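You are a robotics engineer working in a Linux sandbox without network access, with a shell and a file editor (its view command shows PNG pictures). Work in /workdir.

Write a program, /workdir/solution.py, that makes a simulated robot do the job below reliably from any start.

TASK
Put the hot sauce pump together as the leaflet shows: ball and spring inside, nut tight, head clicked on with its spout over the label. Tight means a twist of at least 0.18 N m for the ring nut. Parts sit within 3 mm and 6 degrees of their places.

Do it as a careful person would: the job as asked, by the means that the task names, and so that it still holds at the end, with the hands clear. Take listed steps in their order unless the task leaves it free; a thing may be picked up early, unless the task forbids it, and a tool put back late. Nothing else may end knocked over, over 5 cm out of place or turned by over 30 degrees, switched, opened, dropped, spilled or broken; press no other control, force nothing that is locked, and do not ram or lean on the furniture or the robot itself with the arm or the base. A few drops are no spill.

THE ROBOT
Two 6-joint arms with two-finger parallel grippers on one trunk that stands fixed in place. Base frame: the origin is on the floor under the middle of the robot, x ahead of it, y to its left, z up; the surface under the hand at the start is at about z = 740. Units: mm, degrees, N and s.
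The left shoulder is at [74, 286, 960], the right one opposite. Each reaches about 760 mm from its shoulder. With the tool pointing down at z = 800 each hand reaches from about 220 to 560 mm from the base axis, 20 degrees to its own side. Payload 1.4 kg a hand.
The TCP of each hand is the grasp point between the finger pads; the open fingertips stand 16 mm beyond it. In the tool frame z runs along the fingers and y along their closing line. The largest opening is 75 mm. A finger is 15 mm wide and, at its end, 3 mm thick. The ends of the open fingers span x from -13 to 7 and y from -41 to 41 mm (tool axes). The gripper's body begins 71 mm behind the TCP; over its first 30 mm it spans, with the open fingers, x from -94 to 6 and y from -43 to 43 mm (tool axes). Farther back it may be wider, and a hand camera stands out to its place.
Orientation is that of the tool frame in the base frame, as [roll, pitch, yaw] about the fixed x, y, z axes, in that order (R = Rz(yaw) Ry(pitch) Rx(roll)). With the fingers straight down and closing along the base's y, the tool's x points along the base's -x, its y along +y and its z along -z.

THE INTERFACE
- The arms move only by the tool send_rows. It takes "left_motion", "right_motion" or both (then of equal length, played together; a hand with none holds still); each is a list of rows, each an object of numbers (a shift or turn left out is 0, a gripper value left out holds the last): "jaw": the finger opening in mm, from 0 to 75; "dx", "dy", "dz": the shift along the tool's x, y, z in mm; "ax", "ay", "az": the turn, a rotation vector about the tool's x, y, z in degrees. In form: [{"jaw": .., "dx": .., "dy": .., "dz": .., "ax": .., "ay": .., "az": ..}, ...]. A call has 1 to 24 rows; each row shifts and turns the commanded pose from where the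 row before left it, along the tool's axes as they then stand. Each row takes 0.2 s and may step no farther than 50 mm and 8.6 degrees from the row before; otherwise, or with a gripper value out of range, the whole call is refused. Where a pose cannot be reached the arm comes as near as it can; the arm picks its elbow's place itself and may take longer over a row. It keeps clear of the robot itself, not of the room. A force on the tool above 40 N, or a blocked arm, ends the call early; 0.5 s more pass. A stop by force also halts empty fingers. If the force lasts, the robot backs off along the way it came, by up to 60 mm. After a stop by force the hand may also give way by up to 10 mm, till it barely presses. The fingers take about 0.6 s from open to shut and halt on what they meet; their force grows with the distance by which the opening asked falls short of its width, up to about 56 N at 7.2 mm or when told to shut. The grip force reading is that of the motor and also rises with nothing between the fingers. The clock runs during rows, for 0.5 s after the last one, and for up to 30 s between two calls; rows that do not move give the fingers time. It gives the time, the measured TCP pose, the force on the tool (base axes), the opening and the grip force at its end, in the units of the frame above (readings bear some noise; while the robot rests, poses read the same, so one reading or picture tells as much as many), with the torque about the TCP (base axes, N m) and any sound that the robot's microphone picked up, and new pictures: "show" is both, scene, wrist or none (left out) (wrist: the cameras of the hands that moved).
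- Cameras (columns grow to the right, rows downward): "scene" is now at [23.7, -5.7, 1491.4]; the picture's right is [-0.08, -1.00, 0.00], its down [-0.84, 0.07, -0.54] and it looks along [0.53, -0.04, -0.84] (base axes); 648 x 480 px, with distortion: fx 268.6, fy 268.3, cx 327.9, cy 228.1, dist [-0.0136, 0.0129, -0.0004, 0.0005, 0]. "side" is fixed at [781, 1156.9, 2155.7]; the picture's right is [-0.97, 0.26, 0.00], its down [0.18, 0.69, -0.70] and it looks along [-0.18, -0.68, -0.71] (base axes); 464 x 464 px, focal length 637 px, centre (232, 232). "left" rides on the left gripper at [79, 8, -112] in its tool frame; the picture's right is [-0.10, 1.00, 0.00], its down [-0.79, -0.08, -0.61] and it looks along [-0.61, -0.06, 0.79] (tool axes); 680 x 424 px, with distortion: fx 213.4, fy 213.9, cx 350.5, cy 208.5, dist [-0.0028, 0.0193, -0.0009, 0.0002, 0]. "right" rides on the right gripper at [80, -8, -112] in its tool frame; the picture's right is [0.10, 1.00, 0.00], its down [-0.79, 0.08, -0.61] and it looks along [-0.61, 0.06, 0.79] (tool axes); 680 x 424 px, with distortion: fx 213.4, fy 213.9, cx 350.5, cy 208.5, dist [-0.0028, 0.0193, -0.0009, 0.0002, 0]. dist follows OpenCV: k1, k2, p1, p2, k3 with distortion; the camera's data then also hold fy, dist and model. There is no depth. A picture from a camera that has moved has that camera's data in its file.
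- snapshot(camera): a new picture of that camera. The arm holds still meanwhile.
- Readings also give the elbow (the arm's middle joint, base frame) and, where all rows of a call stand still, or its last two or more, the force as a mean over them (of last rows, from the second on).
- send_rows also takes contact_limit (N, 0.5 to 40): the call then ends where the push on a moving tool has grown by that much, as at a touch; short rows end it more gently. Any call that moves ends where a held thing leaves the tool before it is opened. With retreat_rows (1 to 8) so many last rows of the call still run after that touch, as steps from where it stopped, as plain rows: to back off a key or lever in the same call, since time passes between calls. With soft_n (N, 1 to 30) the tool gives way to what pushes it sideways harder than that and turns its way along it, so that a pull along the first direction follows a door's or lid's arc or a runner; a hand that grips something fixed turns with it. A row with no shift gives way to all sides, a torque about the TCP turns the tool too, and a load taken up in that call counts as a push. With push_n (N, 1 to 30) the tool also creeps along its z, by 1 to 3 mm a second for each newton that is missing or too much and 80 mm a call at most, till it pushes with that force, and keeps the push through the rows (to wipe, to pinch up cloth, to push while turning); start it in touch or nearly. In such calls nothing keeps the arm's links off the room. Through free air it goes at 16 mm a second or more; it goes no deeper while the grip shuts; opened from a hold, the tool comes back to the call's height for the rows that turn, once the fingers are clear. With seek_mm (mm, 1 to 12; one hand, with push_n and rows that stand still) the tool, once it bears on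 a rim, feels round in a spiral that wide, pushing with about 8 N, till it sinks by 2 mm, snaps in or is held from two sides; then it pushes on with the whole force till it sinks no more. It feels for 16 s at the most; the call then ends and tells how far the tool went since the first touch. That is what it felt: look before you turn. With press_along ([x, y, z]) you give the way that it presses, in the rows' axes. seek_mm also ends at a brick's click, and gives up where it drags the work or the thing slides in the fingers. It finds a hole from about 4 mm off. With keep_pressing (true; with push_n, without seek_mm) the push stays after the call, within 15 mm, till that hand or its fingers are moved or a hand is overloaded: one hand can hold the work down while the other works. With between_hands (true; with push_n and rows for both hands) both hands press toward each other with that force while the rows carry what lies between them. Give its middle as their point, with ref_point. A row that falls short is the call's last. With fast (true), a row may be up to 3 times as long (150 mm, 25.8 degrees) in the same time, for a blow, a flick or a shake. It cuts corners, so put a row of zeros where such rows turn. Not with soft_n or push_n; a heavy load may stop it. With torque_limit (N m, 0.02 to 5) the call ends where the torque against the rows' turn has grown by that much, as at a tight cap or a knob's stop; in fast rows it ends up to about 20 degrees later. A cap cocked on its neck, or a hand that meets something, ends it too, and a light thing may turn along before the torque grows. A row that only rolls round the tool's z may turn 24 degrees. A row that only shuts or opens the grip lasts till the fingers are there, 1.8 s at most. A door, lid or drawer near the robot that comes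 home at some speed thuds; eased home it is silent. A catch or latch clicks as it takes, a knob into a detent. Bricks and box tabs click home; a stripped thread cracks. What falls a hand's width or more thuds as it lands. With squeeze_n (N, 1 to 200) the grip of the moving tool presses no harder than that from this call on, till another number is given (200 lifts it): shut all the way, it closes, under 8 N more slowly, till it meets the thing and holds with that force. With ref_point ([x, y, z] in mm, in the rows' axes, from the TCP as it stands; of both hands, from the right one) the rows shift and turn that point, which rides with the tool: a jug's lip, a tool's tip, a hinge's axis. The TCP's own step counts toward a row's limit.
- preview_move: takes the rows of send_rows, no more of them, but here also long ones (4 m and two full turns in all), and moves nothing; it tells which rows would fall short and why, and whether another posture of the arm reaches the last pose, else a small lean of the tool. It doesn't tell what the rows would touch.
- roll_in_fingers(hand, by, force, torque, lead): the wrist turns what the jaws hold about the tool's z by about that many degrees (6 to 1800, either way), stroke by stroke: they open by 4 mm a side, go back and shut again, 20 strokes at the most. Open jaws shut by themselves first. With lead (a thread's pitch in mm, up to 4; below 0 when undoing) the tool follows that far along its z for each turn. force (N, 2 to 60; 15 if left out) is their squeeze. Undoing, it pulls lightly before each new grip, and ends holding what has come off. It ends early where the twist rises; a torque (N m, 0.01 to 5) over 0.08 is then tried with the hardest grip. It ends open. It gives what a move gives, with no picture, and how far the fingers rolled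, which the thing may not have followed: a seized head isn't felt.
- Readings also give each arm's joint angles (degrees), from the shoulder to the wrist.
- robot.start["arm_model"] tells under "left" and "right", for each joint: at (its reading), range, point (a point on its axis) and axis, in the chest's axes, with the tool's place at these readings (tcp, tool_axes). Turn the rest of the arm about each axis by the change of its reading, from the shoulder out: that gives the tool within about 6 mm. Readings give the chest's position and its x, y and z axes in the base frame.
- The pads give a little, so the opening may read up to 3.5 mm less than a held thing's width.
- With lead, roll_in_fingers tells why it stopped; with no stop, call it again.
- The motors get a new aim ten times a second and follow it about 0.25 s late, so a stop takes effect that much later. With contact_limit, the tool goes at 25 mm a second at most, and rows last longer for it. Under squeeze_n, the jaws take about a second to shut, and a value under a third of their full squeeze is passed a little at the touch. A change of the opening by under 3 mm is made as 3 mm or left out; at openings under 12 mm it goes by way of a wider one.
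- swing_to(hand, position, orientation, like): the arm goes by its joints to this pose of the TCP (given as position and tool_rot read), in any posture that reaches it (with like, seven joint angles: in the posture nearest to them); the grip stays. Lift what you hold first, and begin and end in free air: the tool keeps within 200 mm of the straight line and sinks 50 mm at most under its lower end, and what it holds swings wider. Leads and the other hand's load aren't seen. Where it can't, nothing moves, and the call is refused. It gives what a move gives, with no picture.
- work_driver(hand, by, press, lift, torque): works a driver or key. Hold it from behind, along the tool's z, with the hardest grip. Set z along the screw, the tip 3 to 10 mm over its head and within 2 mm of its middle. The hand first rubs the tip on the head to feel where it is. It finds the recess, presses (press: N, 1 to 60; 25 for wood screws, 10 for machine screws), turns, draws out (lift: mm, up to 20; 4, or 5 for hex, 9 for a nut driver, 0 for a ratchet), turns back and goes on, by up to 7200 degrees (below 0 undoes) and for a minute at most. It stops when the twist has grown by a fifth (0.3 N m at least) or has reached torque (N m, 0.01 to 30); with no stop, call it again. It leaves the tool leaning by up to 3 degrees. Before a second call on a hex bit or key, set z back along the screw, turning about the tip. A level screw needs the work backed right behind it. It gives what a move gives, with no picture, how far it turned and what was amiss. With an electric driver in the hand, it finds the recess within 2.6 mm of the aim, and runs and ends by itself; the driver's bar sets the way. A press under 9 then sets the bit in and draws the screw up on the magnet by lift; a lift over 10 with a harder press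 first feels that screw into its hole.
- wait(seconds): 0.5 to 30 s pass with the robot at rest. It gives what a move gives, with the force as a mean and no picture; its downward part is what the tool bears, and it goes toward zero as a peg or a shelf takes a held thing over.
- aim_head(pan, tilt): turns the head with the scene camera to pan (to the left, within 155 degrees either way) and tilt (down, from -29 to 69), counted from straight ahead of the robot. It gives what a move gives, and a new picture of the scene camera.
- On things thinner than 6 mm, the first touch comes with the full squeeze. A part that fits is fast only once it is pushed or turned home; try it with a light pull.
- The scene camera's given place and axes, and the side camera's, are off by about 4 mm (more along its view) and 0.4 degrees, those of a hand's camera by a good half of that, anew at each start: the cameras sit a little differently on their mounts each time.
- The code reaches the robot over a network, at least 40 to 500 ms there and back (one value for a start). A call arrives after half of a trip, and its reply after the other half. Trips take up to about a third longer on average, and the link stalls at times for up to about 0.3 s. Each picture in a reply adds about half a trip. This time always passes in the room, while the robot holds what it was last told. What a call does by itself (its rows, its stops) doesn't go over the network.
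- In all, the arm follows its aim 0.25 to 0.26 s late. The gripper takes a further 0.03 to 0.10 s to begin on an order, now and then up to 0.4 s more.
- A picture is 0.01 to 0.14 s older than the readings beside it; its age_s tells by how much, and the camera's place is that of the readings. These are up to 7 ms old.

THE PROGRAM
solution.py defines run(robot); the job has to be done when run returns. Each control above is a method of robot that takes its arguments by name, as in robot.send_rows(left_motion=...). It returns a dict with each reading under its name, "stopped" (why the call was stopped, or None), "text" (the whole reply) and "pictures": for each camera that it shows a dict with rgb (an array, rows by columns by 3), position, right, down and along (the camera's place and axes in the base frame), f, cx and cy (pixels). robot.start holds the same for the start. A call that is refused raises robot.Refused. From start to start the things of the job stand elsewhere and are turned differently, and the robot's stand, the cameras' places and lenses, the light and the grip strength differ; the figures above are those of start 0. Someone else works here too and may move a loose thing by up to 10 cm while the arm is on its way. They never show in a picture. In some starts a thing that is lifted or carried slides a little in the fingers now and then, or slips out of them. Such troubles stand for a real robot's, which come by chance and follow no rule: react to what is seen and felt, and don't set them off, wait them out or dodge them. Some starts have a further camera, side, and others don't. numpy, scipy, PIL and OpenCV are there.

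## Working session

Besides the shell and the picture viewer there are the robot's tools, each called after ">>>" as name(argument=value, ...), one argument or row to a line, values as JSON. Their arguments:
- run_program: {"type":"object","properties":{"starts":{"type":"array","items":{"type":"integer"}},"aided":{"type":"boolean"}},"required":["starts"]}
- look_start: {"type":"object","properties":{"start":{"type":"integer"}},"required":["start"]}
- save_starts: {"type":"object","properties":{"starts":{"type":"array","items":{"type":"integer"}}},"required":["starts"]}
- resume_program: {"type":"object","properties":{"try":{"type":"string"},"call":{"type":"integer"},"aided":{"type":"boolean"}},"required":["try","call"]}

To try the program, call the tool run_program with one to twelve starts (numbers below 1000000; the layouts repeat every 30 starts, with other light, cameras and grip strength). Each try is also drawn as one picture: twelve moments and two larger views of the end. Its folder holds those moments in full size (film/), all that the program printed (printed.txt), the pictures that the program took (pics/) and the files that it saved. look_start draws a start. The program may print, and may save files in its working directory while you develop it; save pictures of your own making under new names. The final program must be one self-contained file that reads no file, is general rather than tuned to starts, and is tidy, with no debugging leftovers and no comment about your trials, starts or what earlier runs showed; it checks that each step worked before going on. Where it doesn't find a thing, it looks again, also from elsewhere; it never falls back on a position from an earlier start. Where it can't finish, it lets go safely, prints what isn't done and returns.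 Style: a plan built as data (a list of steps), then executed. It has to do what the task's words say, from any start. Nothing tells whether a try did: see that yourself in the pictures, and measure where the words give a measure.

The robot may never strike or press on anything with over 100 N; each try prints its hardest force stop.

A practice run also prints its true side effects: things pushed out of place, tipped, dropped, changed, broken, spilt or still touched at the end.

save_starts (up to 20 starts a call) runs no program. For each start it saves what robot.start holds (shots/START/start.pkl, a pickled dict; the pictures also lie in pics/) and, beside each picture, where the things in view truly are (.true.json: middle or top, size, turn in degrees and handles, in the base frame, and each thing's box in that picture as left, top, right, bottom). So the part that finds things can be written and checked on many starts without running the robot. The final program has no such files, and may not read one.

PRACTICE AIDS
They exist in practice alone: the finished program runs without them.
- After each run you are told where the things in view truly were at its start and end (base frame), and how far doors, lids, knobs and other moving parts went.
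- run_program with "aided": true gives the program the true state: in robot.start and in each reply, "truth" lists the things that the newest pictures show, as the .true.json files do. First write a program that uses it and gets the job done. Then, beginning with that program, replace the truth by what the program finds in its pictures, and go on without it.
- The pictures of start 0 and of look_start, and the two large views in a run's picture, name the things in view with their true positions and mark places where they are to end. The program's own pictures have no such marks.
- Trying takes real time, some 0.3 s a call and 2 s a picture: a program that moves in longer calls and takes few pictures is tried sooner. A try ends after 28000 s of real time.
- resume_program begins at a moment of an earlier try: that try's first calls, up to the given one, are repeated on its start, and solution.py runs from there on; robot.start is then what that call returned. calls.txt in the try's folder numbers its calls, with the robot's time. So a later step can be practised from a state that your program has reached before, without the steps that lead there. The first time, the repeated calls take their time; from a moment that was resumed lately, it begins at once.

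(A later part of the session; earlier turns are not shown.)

```bash
cd /workdir && cat src/f_world.py src/g_rig.py
```

```text
# --------------------------------------------------------------------------- what is known, as a Kalman filter
# Its state holds each arm's joint errors (lasting offsets, and play that changes with every move),
# each camera's seat on its hand, and each thing's pose on what carries it.

JOINT_OFFSET = np.array([1.0, 1.0, 1.0, 2.2, 2.2, 2.2])
JOINT_PLAY = np.array([0.18, 0.08, 0.08, 0.1, 0.1, 0.12])
CAMERA_SEAT = (2.2, 2.2, 2.2, 0.3, 0.3, 0.3)
ON_TABLE = (8.0, 8.0, 0.15, 0.1, 0.1, 4.0)
GOOD_FIT = 0.36


def camera_of(hand):
    return hand + " camera"


@dataclass
class Node:
    slot: slice
    parent: str = None
    pose: np.ndarray = None


class World:
    def __init__(self):
        names = [camera_of(hand) for hand in HANDS] + list(KINDS)
        self.nodes = {hand: Node(slice(12 * i, 12 * i + 12)) for i, hand in enumerate(HANDS)}
        self.nodes.update({name: Node(slice(24 + 6 * i, 30 + 6 * i)) for i, name in enumerate(names)})
        self.cov = np.diag(np.r_[JOINT_OFFSET, JOINT_PLAY, JOINT_OFFSET, JOINT_PLAY, np.ones(6 * len(names))] ** 2)
        self.joints = {}
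        self.error = {hand: np.zeros(12) for hand in HANDS}

    def known(self):
        return [name for name in KINDS if self.nodes[name].pose is not None]

    def standing(self):
        return [name for name in self.known() if self.root(name) not in HANDS]

    def held_by(self, hand):
        return next((name for name in self.known() if self.nodes[name].parent == hand), None)

    def root(self, name):
        parent = self.nodes[name].parent
        return name if parent is None else self.root(parent)

    def posture(self, hand):
        return self.joints[hand] + self.error[hand][:6] + self.error[hand][6:]

    def pose(self, name):
        if name is None:
            return np.eye(4)
        if name in HANDS:
            return tool_pose(name, self.posture(name))
        return self.pose(self.nodes[name].parent) @ self.nodes[name].pose

    def put(self, name, pose, spread, parent=None):
        """Set a pose anew, given in the base frame, with spreads along and about its parent's axes."""
        node = self.nodes[name]
        node.parent, node.pose = parent, inverse(self.pose(parent)) @ pose
        self.cov[node.slot, :] = self.cov[:, node.slot] = 0
        self.loosen(name, spread)

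    def loosen(self, name, spread):
        slot = self.nodes[name].slot
        self.cov[slot, slot] += np.diag(np.square(spread)) if np.ndim(spread) == 1 else spread

    def slack(self, name, size=1.0):
        """Covariance of the way a thing may have slid in the fingers, or been jostled where it stands."""
        node = self.nodes[name]
        if node.parent in HANDS:
            about_tcp = np.eye(6)
            about_tcp[:3, 3:] = np.radians(np.cross(np.eye(3), node.pose[:3, 3] - 8 * Z)).T
            return about_tcp @ np.diag(np.square(size * np.array([2.0, 0.4, 3.0, 1.0, 6.0, 4.0]))) @ about_tcp.T
        return np.diag(np.square(size * np.array((2, 2, 3, 3, 3, 3) if node.parent else (5, 5, 0.05, 0.05, 0.05, 3))))

    def forget(self, name):
        self.nodes[name].parent = self.nodes[name].pose = None

    def adopt(self, other):
        self.nodes, self.cov, self.error = other.nodes, other.cov, other.error

    def arm_moved(self, hand, joints, shaken=False, drift=0.008):
        travel = np.abs(joints - self.joints.get(hand, joints))
        kept = np.r_[np.ones(6), np.exp(-(travel + 2.0 * shaken) / 0.4)]
        slot = self.nodes[hand].slot
        self.joints[hand] = joints
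        self.error[hand] *= kept
        self.cov[slot, :] *= kept[:, None]
        self.cov[:, slot] *= kept
        play = np.sqrt(JOINT_PLAY ** 2 * (1 - kept[6:] ** 2) + 0.02 ** 2)
        self.loosen(hand, np.r_[np.full(6, drift * math.sqrt(travel.sum())), play])

    def revisit(self, shot):
        """Take the arm to stand as it stood for an earlier picture."""
        self.arm_moved(shot.hand, shot.joints, drift=0.0)

    def camera_at(self, shot):
        return tool_pose(shot.hand, shot.joints + self.error[shot.hand][:6]) @ self.nodes[camera_of(shot.hand)].pose

    def motion(self, name, point):
        """How a point that rides on a node shifts and turns with each element of the state."""
        rates = np.zeros((6, len(self.cov)))
        while name is not None:
            node = self.nodes[name]
            if name in HANDS:
                for i, (place, axes) in enumerate(joint_frames(name, self.posture(name))):
                    axis = joint_sign(name, i) * axes[:, JOINT_AXIS[i]]
                    column = np.r_[np.radians(np.cross(axis, point - place)), axis]
                    rates[:, node.slot.start + i] = rates[:, node.slot.start + 6 + i] = column
            else:
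                axes, lever = self.pose(node.parent)[:3, :3], point - self.pose(name)[:3, 3]
                rates[:, node.slot] = np.block([[axes, np.radians(np.cross(axes.T, lever)).T], [0 * axes, axes]])
            name = node.parent
        return rates

    def seen_from(self, name, observer):
        """A node's pose in another's frame, and how that is nudged by each element of the state."""
        pose, base = self.pose(name), self.pose(observer)
        rates = self.motion(name, pose[:3, 3]) - self.motion(observer, pose[:3, 3])
        return inverse(base) @ pose, np.kron(np.eye(2), base[:3, :3].T) @ rates

    def blockers(self, camera, name):
        """The other things that may stand in the line of sight to this one."""
        eye = self.pose(camera)
        target = carry(inverse(eye) @ self.pose(name), Z * KINDS[name].height / 2)
        found = []
        for other in self.known():
            pose = inverse(eye) @ self.pose(other)
            middle = carry(pose, Z * KINDS[other].height / 2)
            nearest = target * np.clip(middle @ target / (target @ target), 0, 1)
            sizes = [math.hypot(KINDS[n].radius, KINDS[n].height / 2) for n in (name, other)]
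            if other != name and norm(middle - nearest) < sum(sizes):
                found.append((KINDS[other].shape, inverse(pose)))
        return found

    def fit(self, view, hand, name, shape=None, slack=None):
        """Fit a thing where it is expected in a hand's picture, were its pose loosened by the slack."""
        expected, rates = self.seen_from(name, camera_of(hand))
        blockers = [] if shape else self.blockers(camera_of(hand), name)
        spread = rates @ self.cov @ rates.T + model_doubt(expected)
        if slack is not None:
            own = rates[:, self.nodes[name].slot]
            spread += own @ slack @ own.T
        return fit_shape(view, shape or KINDS[name].shape, expected, spread, blockers)

    def absorb(self, hand, name, fit):
        """Take in a fit that was made just now."""
        expected, rates = self.seen_from(name, camera_of(hand))
        spread = rates @ self.cov @ rates.T + model_doubt(expected)
        gain = self.cov @ rates.T @ np.linalg.inv(np.eye(6) + fit.weight @ spread)
        change = gain @ fit.pull
        self.cov -= gain @ fit.weight @ rates @ self.cov
        self.cov = (self.cov + self.cov.T) / 2
        for key, node in self.nodes.items():
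            if key in HANDS:
                self.error[key] += change[node.slot]
            elif node.pose is not None:
                node.pose = nudged(node.pose, change[node.slot])


def model_doubt(pose):
    """Covariance of the errors that remain in a fit however many edges it has; they grow with the range."""
    distance, ray = norm(pose[:3, 3]), unit(pose[:3, 3])
    doubt = np.diag(np.repeat([max(distance, 120) / 900, 0.15], 3) ** 2)
    doubt[:3, :3] += np.outer(ray, ray) * (distance / 350) ** 2
    return doubt


# --------------------------------------------------------------------------- moving the arms
# Postures are true joint angles; the motors are told them less the joint offsets known so far.
# The joints stick, so moves that must end accurately carry a fading shake that frees them.

STIFFNESS = np.array([1.4, 1.4, 1.4, 0.175, 0.175, 0.175])     # N m a degree
SHAKE = np.array([0.6, 1.5, -1.5, 1.4, 1.1, 2.2])
ROW_NAMES = ("dx", "dy", "dz", "ax", "ay", "az")
ROWS_A_CALL = 24
OPEN = 75.0


class Trouble(Exception):
    """A step did not go as it should."""


def between(a, b, share):
    return nudged(a, share * gap(b, a))


class Rig:
    def __init__(self, robot, world):
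        self.robot, self.world = robot, world
        self.reply, self.aim, self.goal, self.trim = None, {}, {}, {hand: np.zeros(6) for hand in HANDS}
        self.take(robot.start)
        for hand in HANDS:
            self.lose_aim(hand)

    def take(self, reply, shaken=None):
        self.reply = reply
        for hand in HANDS:
            self.world.arm_moved(hand, np.delete(np.array(reply[hand + "_joint angles"], float), 2), hand == shaken)
        return reply

    def width(self, hand):
        return self.reply[hand + "_width"]

    def target(self, hand):
        """The tool pose that the arm was last sent to."""
        return tool_pose(hand, self.goal[hand])

    def read_pose(self, hand):
        axes = Rotation.from_euler("xyz", self.reply[hand + "_tool_rot"], degrees=True).as_matrix()
        return frame(self.reply[hand + "_position"], axes)

    def lose_aim(self, hand):
        """After a move that the robot ended by itself, carry on from where the arm stands."""
        self.aim[hand] = tool_pose(hand, self.world.joints[hand])
        self.goal[hand] = self.world.posture(hand)

    def motor_angles(self, hand, postures):
        return np.clip(postures - self.world.error[hand][:6] + self.trim[hand], JOINT_LOW + 0.5, JOINT_HIGH - 0.5)

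    def play(self, hand, postures, extra=0.0, jaw=None, shaken=False, **options):
        """Send one row for each posture, with extra degrees on top of each."""
        postures = np.array(postures)
        rows = []
        for pose in tool_pose(hand, self.motor_angles(hand, postures) + extra):
            step = inverse(self.aim[hand]) @ pose
            count = math.ceil(max(norm(step[:3, 3]) / 48, norm(turn_of(step)) / 8.3, 0.1))
            for share in np.arange(count):
                part = inverse(between(np.eye(4), step, share / count)) @ between(np.eye(4), step, (share + 1) / count)
                rows.append(dict(zip(ROW_NAMES, map(float, np.r_[part[:3, 3], turn_of(part)]))))
            self.aim[hand] = pose
        self.goal[hand] = postures[-1]
        if jaw is not None:
            rows[0]["jaw"] = float(jaw)
        show = options.pop("show", "none")
        for first in range(0, len(rows), ROWS_A_CALL):
            last = first + ROWS_A_CALL >= len(rows)
            reply = self.robot.send_rows(**{hand + "_motion": rows[first:first + ROWS_A_CALL]}, **options,
                                         show=show if last else "none")
            self.take(reply, hand if shaken else None)
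            if reply["stopped"]:
                self.lose_aim(hand)
                raise Trouble(f"the {hand} arm stopped: {reply['stopped']}")
        return reply

    def hold(self, hand, count=1, **options):
        """Rows that leave the aim where it is."""
        row = {"dz": 0.0} if "jaw" not in options else {"jaw": float(options.pop("jaw"))}
        return self.take(self.robot.send_rows(**{hand + "_motion": [row] * count}, **options))

    def set_jaw(self, hand, opening, **options):
        self.hold(hand, 3, jaw=np.clip(opening, 0, OPEN), **options)

    def anchor(self, hand):
        """Tell the robot the aim outright, so that later rows start from a known pose."""
        angles = self.motor_angles(hand, self.goal[hand])
        pose = tool_pose(hand, angles)
        try:
            self.take(self.robot.swing_to(
                hand=hand, position=pose[:3, 3].tolist(), like=np.insert(angles, 2, 0.0).tolist(),
                orientation=Rotation.from_matrix(pose[:3, :3]).as_euler("xyz", degrees=True).tolist()))
            self.aim[hand] = pose
        except self.robot.Refused:
            pass

    def line_to(self, hand, pose, pace):
        """Postures along the straight line from the present goal to a tool pose."""
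        start = self.target(hand)
        step = gap(pose, start)
        count = math.ceil(max(norm(step[:3]) / pace, norm(step[3:]) / (pace / 4), 0.1))
        postures = posture_for(hand, np.array([nudged(start, step * (i + 1) / count) for i in range(count)]))
        if room_in_joints(postures).min() < -2:
            raise Trouble(f"the {hand} arm cannot reach that far")
        return postures

    def glide(self, hand, pose, pace=12.0, **options):
        return self.play(hand, self.line_to(hand, pose, pace), **options)

    def ease(self, hand, pose, pace=6.0, shake=1.0, fade=14, force=(0, 0, 0), **options):
        """Glide to a pose, exerting the force, under a shake that then fades out."""
        postures = self.line_to(hand, pose, pace)
        postures = np.r_[postures, np.tile(postures[-1], (fade + 1, 1))]
        left = np.arange(len(postures))[::-1]
        beat = np.where((left[:, None] + np.array([1, 0, 0, 0, 1, 1])) // 2 % 2, 1, -1)
        size = SHAKE + (0, max(0.0, math.sin(math.radians(postures[-1, 1])) - 0.4), 0, 0, 0, 0)
        extra = shake * size * beat * np.minimum(left / fade, 1)[:, None] ** 0.8
        return self.play(hand, postures, extra + self.yielding(hand, postures[-1], force), shaken=True, **options)

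    def learn_sag(self, hand):
        """After an eased move in free air: aim off by part of what the joints still fall short."""
        short = self.goal[hand] - self.world.joints[hand] - self.world.error[hand][:6]
        step = np.clip(short, -1.5, 1.5) * (0.3 + 0.5 * short ** 2 / (short ** 2 + 0.3))
        self.trim[hand] = np.clip(self.trim[hand] + step, -2.5, 2.5)

    def yielding(self, hand, posture, force):
        """Degrees by which to aim beyond a posture so that the TCP exerts this force."""
        tcp = tool_pose(hand, posture)[:3, 3]
        torques = [joint_sign(hand, i) * axes[:, JOINT_AXIS[i]] @ np.cross(tcp - place, force) / 1000
                   for i, (place, axes) in enumerate(joint_frames(hand, posture))]
        return torques / STIFFNESS
```

```bash
cd /workdir && cat src/h_plan.py src/i_eyes.py
```

```text
# --------------------------------------------------------------------------- choosing grips, places and paths

HEADINGS = np.arange(0.0, 360.0, 5.0)
TILTS = np.r_[-135.0:-60:15, -60:0:10, 0:40:10, 38, 45, 50, 55, 60:136:15]
PLATFORM = Shape([Block(250, 480, 0, 895, at=frame((-80, 0, 0))), Round(70, 895, 1500)])
TABLE_FRONT = 215.0
SPOTS = np.array([(x, y, TABLE) for x in range(250, 560, 30) for y in range(-450, 361, 30)], float)
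PARKED = np.array([-35.0, -10.0, 95.0, 70.0, 90.0, 0.0])
RAISED = np.array([0.0, 0.0, 72.0, 72.0, 90.0, 0.0])
HOVER = 45.0
LIFT = 35.0


@dataclass
class Move:
    """A way to take a thing and to put it down: the tool's pose on it as it is taken, and the tool's at the end."""
    cost: float = math.inf
    hand: str = None
    pinch: Pinch = None
    grip: np.ndarray = None
    tool: np.ndarray = None

    def goal(self):
        return self.tool @ inverse(self.grip)


def cheapest(moves):
    return min([Move(), *moves], key=lambda move: move.cost)


def other_hand(hand):
    return HANDS[hand == HANDS[0]]


def reach_to(hand, points):
    return np.linalg.norm((points - SHOULDER[hand])[..., :2], axis=-1)


def is_lying(pose):
    return pose[2, 2] < 0.7


def on_table(pose):
    """The pose stood upright on the table."""
    return frame(flat(pose[:3, 3]) + TABLE * Z, swing_onto(pose[:3, 2], Z) @ pose[:3, :3])


def on_side(name):
    """The pose of a thing that lies with its middle over the origin."""
    height, tilt = KINDS[name].lying
    return frame((0, KINDS[name].height / 2, height), turn(tilt * X))


def pad_point(pinch):
    """The middle of the pads in the tool frame."""
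    return np.array([np.interp(pinch.depth, (4, 10), (1.0, -2.5)), 0.0, FINGER_TIP - pinch.depth])


def grips_for(pinch):
    """Tool poses in a thing's frame, for each heading and tilt."""
    pad, axes = pad_point(pinch), pointing(HEADINGS[:, None], TILTS)
    height = np.maximum(pinch.height, pinch.floor - (axes @ (FINGER_CORNERS - pad).T)[..., 2, :].min(-1))
    return frames(height[..., None] * Z - axes @ pad, axes)


def rim_grips():
    """Tool poses in the jar's frame that take it by a wall."""
    kind, grips = KINDS[JAR], []
    pot = kind.shape.solids[0]
    half = np.array([pot.half_x, pot.half_y, 0]) - pot.wall / 2
    for out, along in ((X, Y), (-X, Y), (Y, X), (-Y, X)):
        for share, way, tilt in itertools.product(np.arange(-0.6, 0.7, 0.2), (1, -1), (-15, 0, 15, 30, 45, 55, 65, 75)):
            axes = pointing(bearing(way * along), tilt)
            grips.append(frame(half * (out + share * along) + kind.pinch.height * Z - axes @ pad_point(kind.pinch), axes))
    return np.array(grips)


def wide_opening(pinch):
    return min(OPEN, pinch.width + max(26, 42 - pinch.width))


def thing_spheres(name, pose):
    """Spheres that cover a thing at this pose."""
    kind = KINDS[name]
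    if name == LID:
        spheres = [(x, y, 8, 14) for x in (-46, -23, 0, 23, 46) for y in (-66, -44, -22, 0, 22, 44, 66)]
    elif name == JAR:
        spheres = [(x, y, z, 13) for x in np.linspace(-44, 44, 5) for y in np.linspace(-64, 64, 7) for z in (10, 35, 100)]
    elif name == HEAD:
        spheres = [(0, 0, 15, 20)] + [(0, y, 14, 14) for y in (-30, -52, -74, -94)]
    else:
        r = min(kind.radius, kind.height / 2)
        ring = spokes(6) * (kind.radius - r) if kind.radius > r + 3 else np.zeros((1, 3))
        spheres = [(x, y, z, r) for x, y, _ in ring for z in np.linspace(r, kind.height - r, int(kind.height / r))]
    spheres = np.array(spheres, float)
    return np.c_[carry(pose, spheres[:, :3]), spheres[:, 3]]


def room_around(spheres, obstacles):
    """The least distance from the spheres to the obstacles."""
    return min([math.inf] + [(shape.distance(carry(inverse(pose), spheres[:, :3])) - spheres[:, 3]).min()
                             for shape, pose, _ in obstacles])


def spaced(hand, stops, pace=26.0):
    """Postures on the way through the stops, a row's length apart."""
    path = [stops[0]]
    for a, b in zip(stops, stops[1:]):
        fine = tool_pose(hand, a + np.linspace(0, 1, 9)[:, None] * (b - a))
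        steps = np.abs([gap(p, q) for p, q in zip(fine, fine[1:])]).sum(0)
        count = math.ceil(max(norm(steps[:3]) / pace, norm(steps[3:]) / 6.5, np.abs(b - a).max() / 7))
        path += [a + (b - a) * (i + 1) / count for i in range(count)]
    return np.array(path + [stops[-1]])


class Planner:
    def __init__(self, world):
        self.world = world

    def obstacle(self, name, pose=None):
        """A thing's shape, pose and outer radius."""
        kind = KINDS[name]
        return kind.shape, self.world.pose(name) if pose is None else pose, math.hypot(kind.radius, kind.height)

    def obstacles(self, without=None):
        standing = [name for name in self.world.standing() if name != without]
        return [(PLATFORM, np.eye(4), math.inf)] + [self.obstacle(name) for name in standing]

    def clearance(self, hand, postures, spheres, obstacles, other_posture=PARKED):
        """The least distance from the arm and its spheres to the table, the obstacles and the other arm."""
        centres, radii = arm_spheres(hand, postures, spheres)
        room = centres[..., 2] - TABLE
        for shape, pose, reach in obstacles:
            near = np.linalg.norm(centres - pose[:3, 3], axis=-1) < reach + radii + 40
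            if near.any():
                room[near] = np.minimum(room[near], shape.distance(carry(inverse(pose), centres[near])))
        for centre, radius in zip(*arm_spheres(other_hand(hand), other_posture, np.array([(-20, 0, -90, 125.0)]))):
            room = np.minimum(room, np.linalg.norm(centres - centre, axis=-1) - radius)
        return (room - radii).min(-1)

    def costs(self, hand, tools, rise, opening, obstacles, allowed=True):
        """The cost of each tool pose, which must also work when raised and when drawn back."""
        variants = [tools, frames(tools[..., :3, 3] + rise * Z, tools[..., :3, :3])]
        variants += [tools @ frame(-back * Z) for back in (HOVER / 2, HOVER)]
        postures = posture_for(hand, np.stack(variants, -3))
        room = room_in_joints(postures).min(-1)
        cost = np.full(room.shape, np.inf)
        able = (room > 3.5) & allowed
        if able.any():
            spheres = hand_spheres(opening)
            spheres[spheres[:, 2] > 5, 3] -= 4
            clear = self.clearance(hand, postures[able], spheres, obstacles)
            least = np.minimum(clear.min(-1), 16)
            wrist = np.abs(postures[able][:, 0] - JOINT_ZERO)
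            fair = 60 / np.minimum(room[able], 20) + wrist[:, 4] / 12 + wrist[:, 5] / 40
            fair += 40 / np.maximum(least + 0.2 * np.minimum(clear.mean(-1), 16), 1)
            cost[able] = np.where(least > 2, fair, np.inf)
        return cost

    def best_move(self, name, pose, goals, rise=LIFT, steepest=180.0):
        """The cheapest way to take a thing from a pose to one of the goals."""
        kind, obstacles, moves = KINDS[name], self.obstacles(name), []
        pinch = kind.side_pinch if is_lying(pose) else kind.pinch
        grips, opening = grips_for(pinch), wide_opening(pinch)

        def level(at):
            return np.abs((at @ grips)[..., 2, 1]) < (0.1 if is_lying(at) else 1.0)

        for hand in HANDS:
            lean = np.degrees(np.arccos(np.clip(-(pose @ grips)[..., 2, 2], -1, 1)))
            pick = lean / 5 + self.costs(hand, pose @ grips, LIFT, opening, obstacles + [self.obstacle(name, pose)],
                                         level(pose) & (np.abs(TILTS) <= steepest) & (lean < 80))
            for goal in goals if np.isfinite(pick).any() else ():
                useful = np.isfinite(pick) if kind.symmetry else np.isfinite(pick).any(0)
                place = self.costs(hand, goal @ grips, rise, opening, obstacles, useful & level(goal))
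                spun = np.indices(place.shape)[0] if kind.symmetry else np.broadcast_to(place.argmin(0), place.shape)
                total = pick + np.take_along_axis(place, spun, 0)
                i, j = np.unravel_index(total.argmin(), total.shape)
                moves.append(Move(total[i, j], hand, pinch, grips[i, j], goal @ grips[spun[i, j], j]))
        return cheapest(moves)

    def free_spots(self, name, hands, reserved=(), lying=False):
        """Lists of poses in which a thing may be put at one free place each, the handiest places first."""
        kind, obstacles = KINDS[name], self.obstacles(name) + list(reserved)
        room = np.min([shape.distance(carry(inverse(pose), SPOTS + z * Z)) for shape, pose, _ in obstacles for z in (7, 100)], 0)
        stretch = np.min([np.abs(reach_to(hand, SPOTS) - 320) for hand in hands], 0)
        cost = np.linalg.norm(SPOTS - self.world.pose(name)[:3, 3], axis=1) / 250 + (stretch / 70) ** 2
        stance, period = (on_side(name), 360) if lying else (np.eye(4), kind.symmetry or 1)
        taken = []
        for spot in SPOTS[np.argsort(cost + 150 / np.clip(room, 1, 110))]:
            if all(norm(spot - other) > 40 for other in taken) and len(taken) < 40:
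                poses = [frame(spot, turn(yaw * Z)) @ stance for yaw in np.arange(0, period, 30)]
                footprints = [thing_spheres(name, pose) for pose in poses]
                poses = [pose for pose, spheres in zip(poses, footprints)
                         if (spheres[:, 0] - spheres[:, 3]).min() > TABLE_FRONT and room_around(spheres, obstacles) > 22]
                if poses:
                    taken.append(spot)
                    yield poses

    def relay(self, name, hands, onward=lambda pose: 0.0, reserved=()):
        """The best move to a free place near these hands; onward gives the cost of going on from there.
        A lying thing is stood up, or else laid where it can be stood up from."""
        pose = self.world.pose(name)

        def search(lying, further):
            moves = []
            for goals in self.free_spots(name, hands, reserved, lying):
                for some in [[goal] for goal in goals] if lying else [goals]:
                    move = self.best_move(name, pose, some)
                    if move.hand:
                        move.cost += min(further(move.goal()), 100.0) + 0.4 * len(moves)
                        moves.append(move)
                if sum(move.cost < 100 for move in moves) >= 4:
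                    break
            return cheapest(moves)

        move = search(False, onward)
        if move.hand or not is_lying(pose):
            return move
        upright = [goals[0] for goals in itertools.islice(self.free_spots(name, hands, reserved), 5)]
        return search(True, lambda laid: self.best_move(name, laid, upright).cost)

    def resting_place(self, hand, name):
        """A pose on the table to which a hand can bring what it holds."""
        held, obstacles = self.world.nodes[name].pose, self.obstacles()
        for lying in (False, True) if KINDS[name].lying else (False,):
            for goals in self.free_spots(name, [hand], lying=lying):
                spins = (0,) if KINDS[name].symmetry else HEADINGS
                goals = np.array([goal @ frame(axes=turn(spin * Z)) for goal in goals for spin in spins])
                costs = self.costs(hand, goals @ inverse(held), LIFT, OPEN, obstacles)
                if np.isfinite(costs.min()):
                    return goals[costs.argmin()]
        raise Trouble(f"there is no place to put the {name} down")

    def vantage(self, hand, name, tool):
        """A tool pose near this one at which the hand's camera has bare table behind the held thing."""
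        nodes, obstacles, kind = self.world.nodes, self.obstacles(), KINDS[name]
        tools = frames(tool[:3, 3] + np.concatenate([r * spokes(12) for r in (50, 90, 130)]), tool[:3, :3])
        costs = self.costs(hand, tools, 0, OPEN, obstacles)
        for i, pose in enumerate(tools):
            eye, middle = (pose @ nodes[camera_of(hand)].pose)[:3, 3], carry(pose @ nodes[name].pose, kind.height / 2 * Z)
            stretch = np.linspace(1, (eye[2] - TABLE) / (eye[2] - middle[2]), 12)[:, None]
            sight = np.c_[eye + stretch * (middle - eye), stretch * min(kind.radius + 6, 30)]
            costs[i] += norm(pose[:3, 3] - tool[:3, 3]) / 40 - min(room_around(sight, obstacles), 0) / 2
        return tools[costs.argmin()] if np.isfinite(costs.min()) else tool

    def jar_path(self):
        """The stops on the jar's cheapest way to where an arm can stand over it, and the parts in that way."""
        pose, others = self.world.pose(JAR), [name for name in self.world.standing() if name != JAR]
        body = thing_spheres(JAR, frame(axes=pose[:3, :3]))
        shifts = np.stack(np.mgrid[-480:61:15, -330:331:15], -1)
        places = pose[:3, 3] + np.dstack([shifts, np.zeros(shifts.shape[:2])])
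        centres = places[:, :, None] + body[:, :3]
        room = np.array([(shape.distance(carry(inverse(at), centres)) - body[:, 3]).min(-1)
                         for shape, at, _ in map(self.obstacle, others)])
        start = np.argwhere(~shifts.any(-1))[0]
        hits = room < np.minimum(20, room[:, start[0], start[1]] - 1)[:, None, None]
        crowds = room < np.where([is_lying(self.world.pose(name)) for name in others], 130, 40)[:, None, None]
        prices = np.array([math.inf if KINDS[name].pinch is None else 1.5 + (name in BULKY) for name in others])
        nearer, farther = np.sort([reach_to(hand, places) for hand in HANDS], 0)
        comfort = np.maximum(nearer - 350, 0) / 25 + 4 * step_up(farther, 455, 20)
        fit = (nearer > 250) & (nearer < 405) & ((centres[..., 0] - body[:, 3]).min(-1) > TABLE_FRONT)
        best = (math.inf, None, None)
        for end in np.argwhere(fit):
            for stops in ([start, end], [start, (end[0], start[1]), end], [start, (start[0], end[1]), end]):
                line = np.concatenate([np.linspace(a, b, 30) for a, b in zip(stops, stops[1:])])
                cells = line.round().astype(int)
                blocking = hits[:, cells[:, 0], cells[:, 1]].any(1) | (crowds[:, end[0], end[1]] & np.isfinite(prices) & cells.std(0).any())
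                steps = 15 * np.linalg.norm(np.diff(line, axis=0), axis=1)
                length = steps @ (1 + np.maximum(nearer[cells[1:, 0], cells[1:, 1]] - 520, 0) / 40)
                cost = comfort[tuple(end)] + length / 120 + 0.6 * (length > 0) * len(stops) + prices[blocking].sum()
                if cost < best[0]:
                    best = (cost, [places[tuple(stop)] for stop in stops], list(itertools.compress(others, blocking)))
        if best[1] is None:
            raise Trouble("the jar cannot be brought within reach")
        return best[1:]

    def best_drag(self, end):
        """The best grip on the jar's wall for sliding it toward a place, and how far that grip takes it."""
        pose, grips, pinch, moves = self.world.pose(JAR), rim_grips(), KINDS[JAR].pinch, []
        way, obstacles = flat(end - pose[:3, 3]), self.obstacles(JAR)
        levers = grips[:, :3, 3] @ pose[:3, :3].T
        awkward = np.abs(np.cross(unit(way), levers)[:, 2]) / 25 - levers @ unit(way) / 40 + 12 * (1 + grips[:, 2, 2])
        for hand in HANDS:
            cost = self.costs(hand, pose @ grips, 0, wide_opening(pinch), obstacles + [self.obstacle(JAR)])
            for share in (0.25, 0.5, 0.75, 1.0):
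                there = moved(pose, share * way) @ grips
                cost = np.maximum(cost, self.costs(hand, there, 0, wide_opening(pinch), obstacles, np.isfinite(cost)))
                i = (cost + awkward).argmin()
                moves.append(Move(cost[i] + awkward[i] + 30 * (1 - share), hand, pinch, grips[i], there[i]))
        return cheapest(moves)

    def route(self, hand, start, end, opening):
        """Postures that lead from start to end, as directly as leaves room."""
        held, spheres, obstacles = self.world.held_by(hand), hand_spheres(opening), self.obstacles()
        if held:
            spheres = np.r_[spheres, thing_spheres(held, self.world.nodes[held].pose)]
        other = self.world.posture(other_hand(hand))
        at_ends = np.minimum(self.clearance(hand, np.array([start, end]), spheres, obstacles, other), 28) - 3
        best, most = None, -np.inf
        for first, second in ((0, 0), (0.15, 0.15), (0.3, 0.3), (0.5, 0.2), (0.2, 0.5), (0.55, 0.55), (1, 1)):
            stops = [start] + [q + share * (RAISED - q) * (0, 1, 1, 1, 0.5, 0) for q, share in ((start, first), (end, second))]
            path = spaced(hand, stops + [end])
            tips = tool_pose(hand, path)[:, :3, 3]
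            needed = np.minimum.reduce([np.full(len(path), 28.0)] + [
                room + 0.2 * np.linalg.norm(tips - tip, axis=1) for room, tip in zip(at_ends, tips[[0, -1]])])
            spare = (self.clearance(hand, path, spheres, obstacles, other) - needed).min()
            if spare > most:
                best, most = path, spare
            if spare >= 0:
                break
        return best[1:]


# --------------------------------------------------------------------------- looking

TRACKING_RANGE = 430.0


class Eyes:
    def __init__(self, rig, world):
        self.rig, self.world = rig, world
        self.finger_fits = dict.fromkeys(HANDS, 0)
        self.view, self.scores, self.open_view = None, {}, {}
        for hand in HANDS:
            picture = rig.reply["pictures"][hand]
            axes = Rotation.from_matrix(np.c_[picture["right"], picture["down"], picture["along"]]).as_matrix()
            seat = inverse(rig.read_pose(hand)) @ frame(picture["position"], axes)
            world.put(camera_of(hand), world.pose(hand) @ seat, CAMERA_SEAT, hand)

    def develop(self, hand):
        """The hand's picture in the latest reply, with its own gripper left out."""
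        world, opening = self.world, self.rig.width(hand)
        view = View(self.rig.reply["pictures"][hand])
        if self.finger_fits[hand] < 4 and opening > 70:
            fit = world.fit(view, hand, hand, finger_outline(opening))
            if fit.score > 0.55:
                world.absorb(hand, hand, fit)
                self.finger_fits[hand] += 1
        view.cover([carry(inverse(world.nodes[camera_of(hand)].pose), hull) for hull in gripper_hulls(opening)])
        if opening > 70:
            self.open_view[hand] = view
        return view

    def study(self, hand, ignore=None):
        """Bring what is known up to date from the latest picture; gives the score of each thing that it should show."""
        world = self.world
        self.view, self.scores = self.develop(hand), {}
        for name in world.known():
            if world.nodes[name].parent in HANDS:
                world.loosen(name, world.slack(name, 0.06))
            if name in (LEAFLET, ignore) or norm(world.seen_from(name, camera_of(hand))[0][:3, 3]) > TRACKING_RANGE:
                continue
            fit = world.fit(self.view, hand, name)
            if fit.edges is None or fit.edges.share < 0.2:
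                continue
            if fit.score < 0.68 and fit.edges.share > 0.4:
                shifted = world.fit(self.view, hand, name, slack=world.slack(name))
                if shifted.score > max(fit.score + 0.07, 0.5):
                    world.loosen(name, world.slack(name))
                    fit = shifted
            self.scores[name] = fit.score
            if fit.score > GOOD_FIT:
                world.absorb(hand, name, fit)
        return self.scores

    def look(self, hand):
        self.rig.hold(hand, show="wrist")
        return self.study(hand)
```

```bash
cd /workdir && cat src/j_find.py src/k_scout.py
```

```text
# --------------------------------------------------------------------------- finding things
# Each picture's cue is laid over level slices above the table and averaged with the other pictures'.
# Where a slice shows the thing's cross-section, its edges are fitted to tell whether it is really there.

CELL = 3.0
WORK_AREA = np.array([(190.0, -660.0), (860.0, 560.0)])
GROUND = np.stack(np.meshgrid(*[np.arange(low, high, CELL) for low, high in WORK_AREA.T], [TABLE], indexing="ij"), -1)[:, :, 0]
SEARCH_RANGE = 680.0
LEAFLET_FROM = 560.0


def cue_image(view, cue, table_colour):
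    red, green, blue = np.moveaxis(view.colour / table_colour + 0.05, -1, 0)
    if cue == "dark":
        return step_up(-np.maximum.reduce([red, green, blue]), -0.72, 0.1)
    if cue == "white":
        return step_up(np.minimum.reduce([red, green, blue]), 1.22, 0.1)
    if cue == "red":
        return step_up(1 - green / red, 0.3, 0.1) * step_up(blue / green, 0.8, 0.1)
    if cue == "blue":
        return step_up(1 - red / blue, 0.25, 0.1)
    if cue == "bench":
        return np.maximum(step_up(1 - blue / red, 0.2, 0.08), step_up(1 - np.maximum(red, blue) / green, 0.1, 0.05))
    return step_up(view.texture, 0.55, 0.3)


def stances(name):
    """Poses in which a thing may rest over the origin, each with the heights at which to look for it."""
    kind = KINDS[name]
    yaws = np.arange(-125, -55, 2.5) if name == LEAFLET else np.arange(0, kind.symmetry or 1, 7.5)
    found = [(frame(axes=turn(yaw * Z)), kind.levels) for yaw in yaws]
    if kind.lying:
        found += [(frame(axes=turn(yaw * Z)) @ on_side(name), (round(kind.lying[0] - 2),)) for yaw in range(0, 360, 15)]
    return found


def cross_section(name, stance, level):
    """Weights that compare a slice's cells within the thing with those around it."""
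    kind = KINDS[name]
    reach = int((max(kind.radius, kind.height / 2 * is_lying(stance)) + 24) / CELL)
    cells = CELL * np.stack(np.mgrid[-reach:reach + 1, -reach:reach + 1], -1)
    shape = Shape(kind.shape.solids[:1]) if name in BULKY else kind.shape
    outside = shape.distance(carry(inverse(stance), np.dstack([cells, np.full(cells.shape[:2], level)])))
    within, around = outside < 1, (outside > 7) & (outside < 17)
    return (within / within.sum()).astype(np.float32), (around / around.sum()).astype(np.float32)


def slice_at(cells, evidence):
    """The share of the pictures that show the cue, and that show a bench, at each cell."""
    sums = np.tile((0.02, 0.0, 0.1), cells.shape[:2] + (1,))
    for view, back, images in evidence:
        ahead = carry(back, cells)
        distance = np.linalg.norm(ahead, axis=-1)
        seen = (distance < SEARCH_RANGE) & (ahead[..., 2] > 0.42 * distance)
        values = sampled(images, view.pixels(ahead[seen]))
        values[:, :2] *= values[:, 2:]
        sums[seen] += values * nearness(distance[seen])[:, None]
    return (sums[..., :2] / sums[..., 2:]).astype(np.float32)


def nearness(distance):
    return (400 / np.maximum(distance, 300)) ** 2


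@dataclass
class Shot:
    hand: str
    joints: np.ndarray
    view: View


class Finder:
    def __init__(self, world):
        self.world = world

    def floors(self, name):
        """The cells of each level surface on which a thing may stand, and which of them are free."""
        world = self.world
        others = world.standing()
        floors = [(GROUND, GROUND[..., 0] > (LEAFLET_FROM if name == LEAFLET else 0))]
        for other in others:
            if KINDS[other].plate and name not in BULKY:
                pose = world.pose(other)
                i, j = np.maximum((pose[:2, 3] - 130 - WORK_AREA[0]) // CELL, 0).astype(int)
                cells = GROUND[i:i + 87, j:j + 87] + (pose[2, 3] + KINDS[other].plate - TABLE) * Z
                floors.append((cells, KINDS[other].shape.solids[0].across(carry(inverse(pose), cells)) < 4))
        for cells, free in floors:
            for other in others:
                free &= KINDS[other].shape.distance(carry(inverse(world.pose(other)), cells + 7 * Z)) > 3.5
        return floors

    def unexplained(self, shot, cue):
        """The part of a picture that shows neither the gripper nor anything known, flat tops apart."""
        world, free = self.world, shot.view.free.copy()
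        for name in world.known():
            pose, kind = inverse(world.camera_at(shot)) @ world.pose(name), KINDS[name]
            for solid in kind.shape.solids[:1 if name == BOARD else None]:
                ahead = carry(pose, Shape([solid]).edges(inverse(pose)[:3, 3], 6.0)[0])
                ahead = ahead[(ahead[:, 2] > 20) & (np.linalg.norm(ahead[:, :2], axis=1) < 6 * ahead[:, 2])]
                if len(ahead) > 2:
                    hull = cv2.convexHull(np.round(shot.view.pixels(ahead)).astype(np.int32))
                    cv2.polylines(free, [hull], True, 0, 9)
                    if not (kind.plate and solid is kind.shape.solids[0] and cue != kind.cue):
                        cv2.fillConvexPoly(free, hull, 0)
        return free

    def evidence(self, shots, cue):
        """For each picture: its view, the base frame in its camera's, and the images of the cue, of the benches
        beside the table and of what is unexplained."""
        found = []
        for shot in shots:
            table_colour = self.table_colour(shot)
            images = [cue_image(shot.view, key, table_colour) for key in (cue, "bench")] + [self.unexplained(shot, cue)]
            found.append((shot.view, inverse(self.world.camera_at(shot)), np.dstack(images).astype(np.float32)))
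        return found

    def table_colour(self, shot):
        ahead = carry(inverse(self.world.camera_at(shot)), GROUND[20:160:6, 30:-30:6])
        pixels = shot.view.pixels(ahead[shot.view.shows(ahead)])
        return np.median(sampled(shot.view.colour, pixels) if len(pixels) > 20 else shot.view.colour[:200].reshape(-1, 3), 0)

    def guesses(self, name, shots, middle, radius):
        """The likeliest poses of a thing within the radius of a place, with how well the slices match."""
        evidence, options, peaks = self.evidence(shots, KINDS[name].cue), stances(name), []
        for cells, free in self.floors(name):
            free &= np.linalg.norm((cells - middle)[..., :2], axis=-1) < radius
            slices = {z: slice_at(cells + z * Z, evidence) for z in {z for _, levels in options for z in levels}}
            for stance, levels in options:
                match = 0.0
                for level in levels:
                    within, around = cross_section(name, stance, level)
                    match += cv2.filter2D(slices[level][..., 0], -1, within - around) / len(levels)
                match = free * (match - cv2.filter2D(slices[min(levels)][..., 1], -1, around))
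                tops = np.argwhere((match == ndimage.maximum_filter(match, 9)) & (match > max(0.6 * match.max(), 0.12)))
                peaks += [(match[i, j], frame(cells[i, j]) @ stance) for i, j in tops]
        standing, lying = [], []
        for match, pose in sorted(peaks, key=lambda peak: -peak[0]):
            found = lying if is_lying(pose) else standing
            if len(found) < 4 and all(match > 0.65 * best for best, _ in found):
                if all(norm(gap(pose, other) / (25, 25, 25, 50, 50, 50)) > 1 for _, other in found):
                    found.append((match, pose))
        return standing + lying[:3]

    def trial(self, name, pose, shots, most):
        """A copy of the world with the thing fitted to the pictures that show it best, and their mean score."""
        world = copy.deepcopy(self.world)
        world.put(name, pose, ON_TABLE)
        kind, ranked, total, weights = KINDS[name], [], 0.0, 0.05
        for shot in shots:
            ahead = inverse(world.camera_at(shot)) @ pose
            if norm(ahead[:3, 3]) < SEARCH_RANGE:
                world.revisit(shot)
                share = edges_in(shot.view, kind.shape, ahead, world.blockers(camera_of(shot.hand), name), 6.0).share
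                ranked.append((share ** 2 * nearness(norm(ahead[:3, 3])), shot))
        for weight, shot in sorted(ranked, key=lambda entry: -entry[0])[:most]:
            if weight > 0.08:
                world.revisit(shot)
                fit = world.fit(shot.view, shot.hand, name)
                if fit.score > GOOD_FIT:
                    world.absorb(shot.hand, name, fit)
                total, weights = total + weight * fit.score, weights + weight
        for hand in HANDS:
            world.revisit(Shot(hand, self.world.joints[hand], None))
        return total / weights, world

    def find(self, name, shots, middle=TABLE * Z, radius=math.inf):
        """Search the pictures for a thing that is not known; tells whether it was found."""
        guesses = self.guesses(name, shots, middle, radius)
        if name == LEAFLET and guesses:
            self.world.put(name, guesses[0][1], ON_TABLE)
            return True
        trials = [(*self.trial(name, pose, shots, 4), match) for match, pose in guesses]
        self.report(name, guesses, trials)
        trials = [trial for trial in trials if trial[0] > GOOD_FIT + 0.05]
        if trials:
            best = max(trials, key=lambda trial: trial[0] + 0.5 * trial[2])[1]
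            self.world.adopt(self.trial(name, best.pose(name), shots, 12)[1])
        return bool(trials)

    def report(self, *things):
        pass

    def label_vote(self, shots):
        """Above zero if the pictures show the label on the side of the jar where it is expected, or none opposite."""
        vote = 0.0
        for side in (1, -1):
            red, weight = 0.0, 0.0
            for shot in shots:
                pose = inverse(self.world.camera_at(shot)) @ self.world.pose(JAR)
                ahead = carry(pose, LABEL * (side, side, 1))
                facing = side * pose[:3, 1] @ unit(ahead.mean(0))
                seen = shot.view.shows(ahead)
                if facing > 0.1 and seen.sum() > 6:
                    image = cue_image(shot.view, "red", self.table_colour(shot))
                    red += facing * sampled(image, shot.view.pixels(ahead[seen])).sum() / len(seen)
                    weight += facing * seen.mean()
            vote += side * (red - 0.2 * weight) / max(weight, 1.0)
        return vote


# --------------------------------------------------------------------------- going round and searching

# Heading toward the middle, reach, height, tilt and roll of the tool for a first look over the table.
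SURVEY = ((-25, 300, 1000, 2, 0), (-12, 430, 1000, 14, 15), (20, 440, 1000, 15, -10),
          (22, 260, 1000, -2, 0), (45, 420, 1000, 12, -35), (55, 330, 980, 0, 35))
OUTLOOKS = [(heading, reach, height, np.interp(reach, (300, 540), (0, 35)), roll) for heading, reach, height, roll in
            itertools.product(range(-45, 76, 15), range(220, 541, 80), (905, 990), (-55, 0, 55))]
NEARBY = 170.0


def outlook(hand, heading, reach, height, tilt, roll):
    m = MIRROR[hand]
    place = flat(SHOULDER[hand]) + reach * toward(m * heading) + height * Z
    return posture_for(hand, frame(place, pointing(m * heading, tilt) @ turn(m * roll * Z)))


class Scout:
    def __init__(self, robot):
        self.world = World()
        self.rig = Rig(robot, self.world)
        self.eyes = Eyes(self.rig, self.world)
        self.planner = Planner(self.world)
        self.finder = Finder(self.world)
        self.last_seen = {}

    def note(self, *things):
        pass

    def travel(self, hand, posture, **options):
        rig = self.rig
        if room_in_joints(posture) < -2:
            raise Trouble(f"the {hand} arm cannot reach that far")
        rig.trim[hand] = np.zeros(6)
        rig.play(hand, self.planner.route(hand, rig.goal[hand], posture, rig.width(hand)), **options)

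    def park(self, hand):
        if np.abs(self.rig.goal[hand] - PARKED).max() > 5:
            self.travel(hand, PARKED)
            self.rig.anchor(hand)

    def go_to(self, hand, pose):
        """Make way for a hand, take it to a pose and look from there."""
        self.park(other_hand(hand))
        self.travel(hand, posture_for(hand, pose))
        self.rig.anchor(hand)
        return self.settle(hand, pose, fade=8)

    def settle(self, hand, pose, ignore=None, **options):
        """Ease to a pose in free air and look from there."""
        self.rig.ease(hand, pose, show="wrist", **options)
        self.rig.learn_sag(hand)
        return self.eyes.study(hand, ignore)

    def tour(self, stops):
        """A picture from each of these hands and postures."""
        shots = []
        for hand, posture in sorted(stops, key=lambda stop: (stop[0], stop[1][0])):
            self.park(other_hand(hand))
            if self.rig.width(hand) < OPEN - 3:
                self.rig.set_jaw(hand, OPEN)
            self.travel(hand, posture, show="wrist")
            self.eyes.study(hand)
            shots.append(Shot(hand, self.world.joints[hand], self.eyes.view))
        return shots

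    def best_outlooks(self, points, count):
        """Hands and postures that between them see the points from close by and from several sides."""
        world, obstacles, stops, sight = self.world, self.planner.obstacles(), [], []
        for hand in HANDS:
            postures = np.array([outlook(hand, *entry) for entry in OUTLOOKS])
            postures = postures[room_in_joints(postures) > 5]
            for posture in postures[self.planner.clearance(hand, postures, hand_spheres(OPEN), obstacles) > 28]:
                camera = tool_pose(hand, posture) @ world.nodes[camera_of(hand)].pose
                ahead = carry(inverse(camera), points)
                seen = self.eyes.open_view[hand].shows(ahead)
                for shape, pose, _ in obstacles:
                    back = inverse(pose)
                    seen[seen] = shape.depth(carry(back, camera[:3, 3]), carry(back, points[seen])) < 0.5
                stops.append((hand, posture))
                sight.append(seen * np.minimum(230 / np.linalg.norm(ahead, axis=1), 1) ** 2)
        chosen, sight, wanted = [], np.array(sight), np.ones(len(points))
        places = np.array([tool_pose(*stop)[:3, 3] for stop in stops])
        for _ in range(count):
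            best = (sight @ wanted).argmax()
            chosen.append(stops[best])
            wanted = wanted * (1 - 0.7 * sight[best])
            sight[np.linalg.norm(places - places[best], axis=1) < 70] *= 0.1
        return chosen

    def lose(self, name):
        """Note that a thing is not where it was thought to be."""
        self.last_seen[name] = self.world.pose(name)[:3, 3]
        self.world.forget(name)

    def locate(self, name):
        """Unless a thing is known, look for it: round its last place, then all over the table."""
        searches = [(self.last_seen[name], NEARBY, 5)] if name in self.last_seen else []
        searches += [(self.world.pose(BOARD)[:3, 3], NEARBY, 5)] if BOARD in self.world.known() and not searches else []
        shots = []
        for middle, radius, count in searches + [(TABLE * Z, math.inf, 14)]:
            if name not in self.world.known():
                cells = GROUND[:170:10, ::10].reshape(-1, 3) + 20 * Z
                cells = cells[np.linalg.norm((cells - middle)[:, :2], axis=1) < 0.7 * radius]
                shots += self.tour(self.best_outlooks(cells, count)) if len(cells) else []
                self.identify(name, shots, middle, radius)
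        if name not in self.world.known():
            raise Trouble(f"the {name} is nowhere to be seen")

    def identify(self, name, shots, middle=TABLE * Z, radius=math.inf):
        if self.finder.find(name, shots, middle, radius) and name == JAR:
            vote = self.finder.label_vote(shots)
            if abs(vote) < 0.1:
                sides = carry(self.world.pose(JAR), [(0, -85, 65), (0, 85, 65)])
                vote = self.finder.label_vote(shots + self.tour(self.best_outlooks(sides, 4)))
            self.note("label vote", vote)
            if vote < 0:
                self.world.nodes[JAR].pose = self.world.pose(JAR) @ frame(axes=turn(180 * Z))

    def survey(self):
        rig = self.rig
        for hand in HANDS:
            rig.anchor(hand)
            rig.play(hand, spaced(hand, [rig.goal[hand], np.r_[PARKED[0], RAISED[1:]]]))
            self.park(hand)
        shots = self.tour([(hand, outlook(hand, *entry)) for hand in HANDS for entry in SURVEY])
        for name in KINDS:
            if name not in self.world.known():
                self.identify(name, shots)
        for name in KINDS:
            if KINDS[name].pinch:
                self.locate(name)
```

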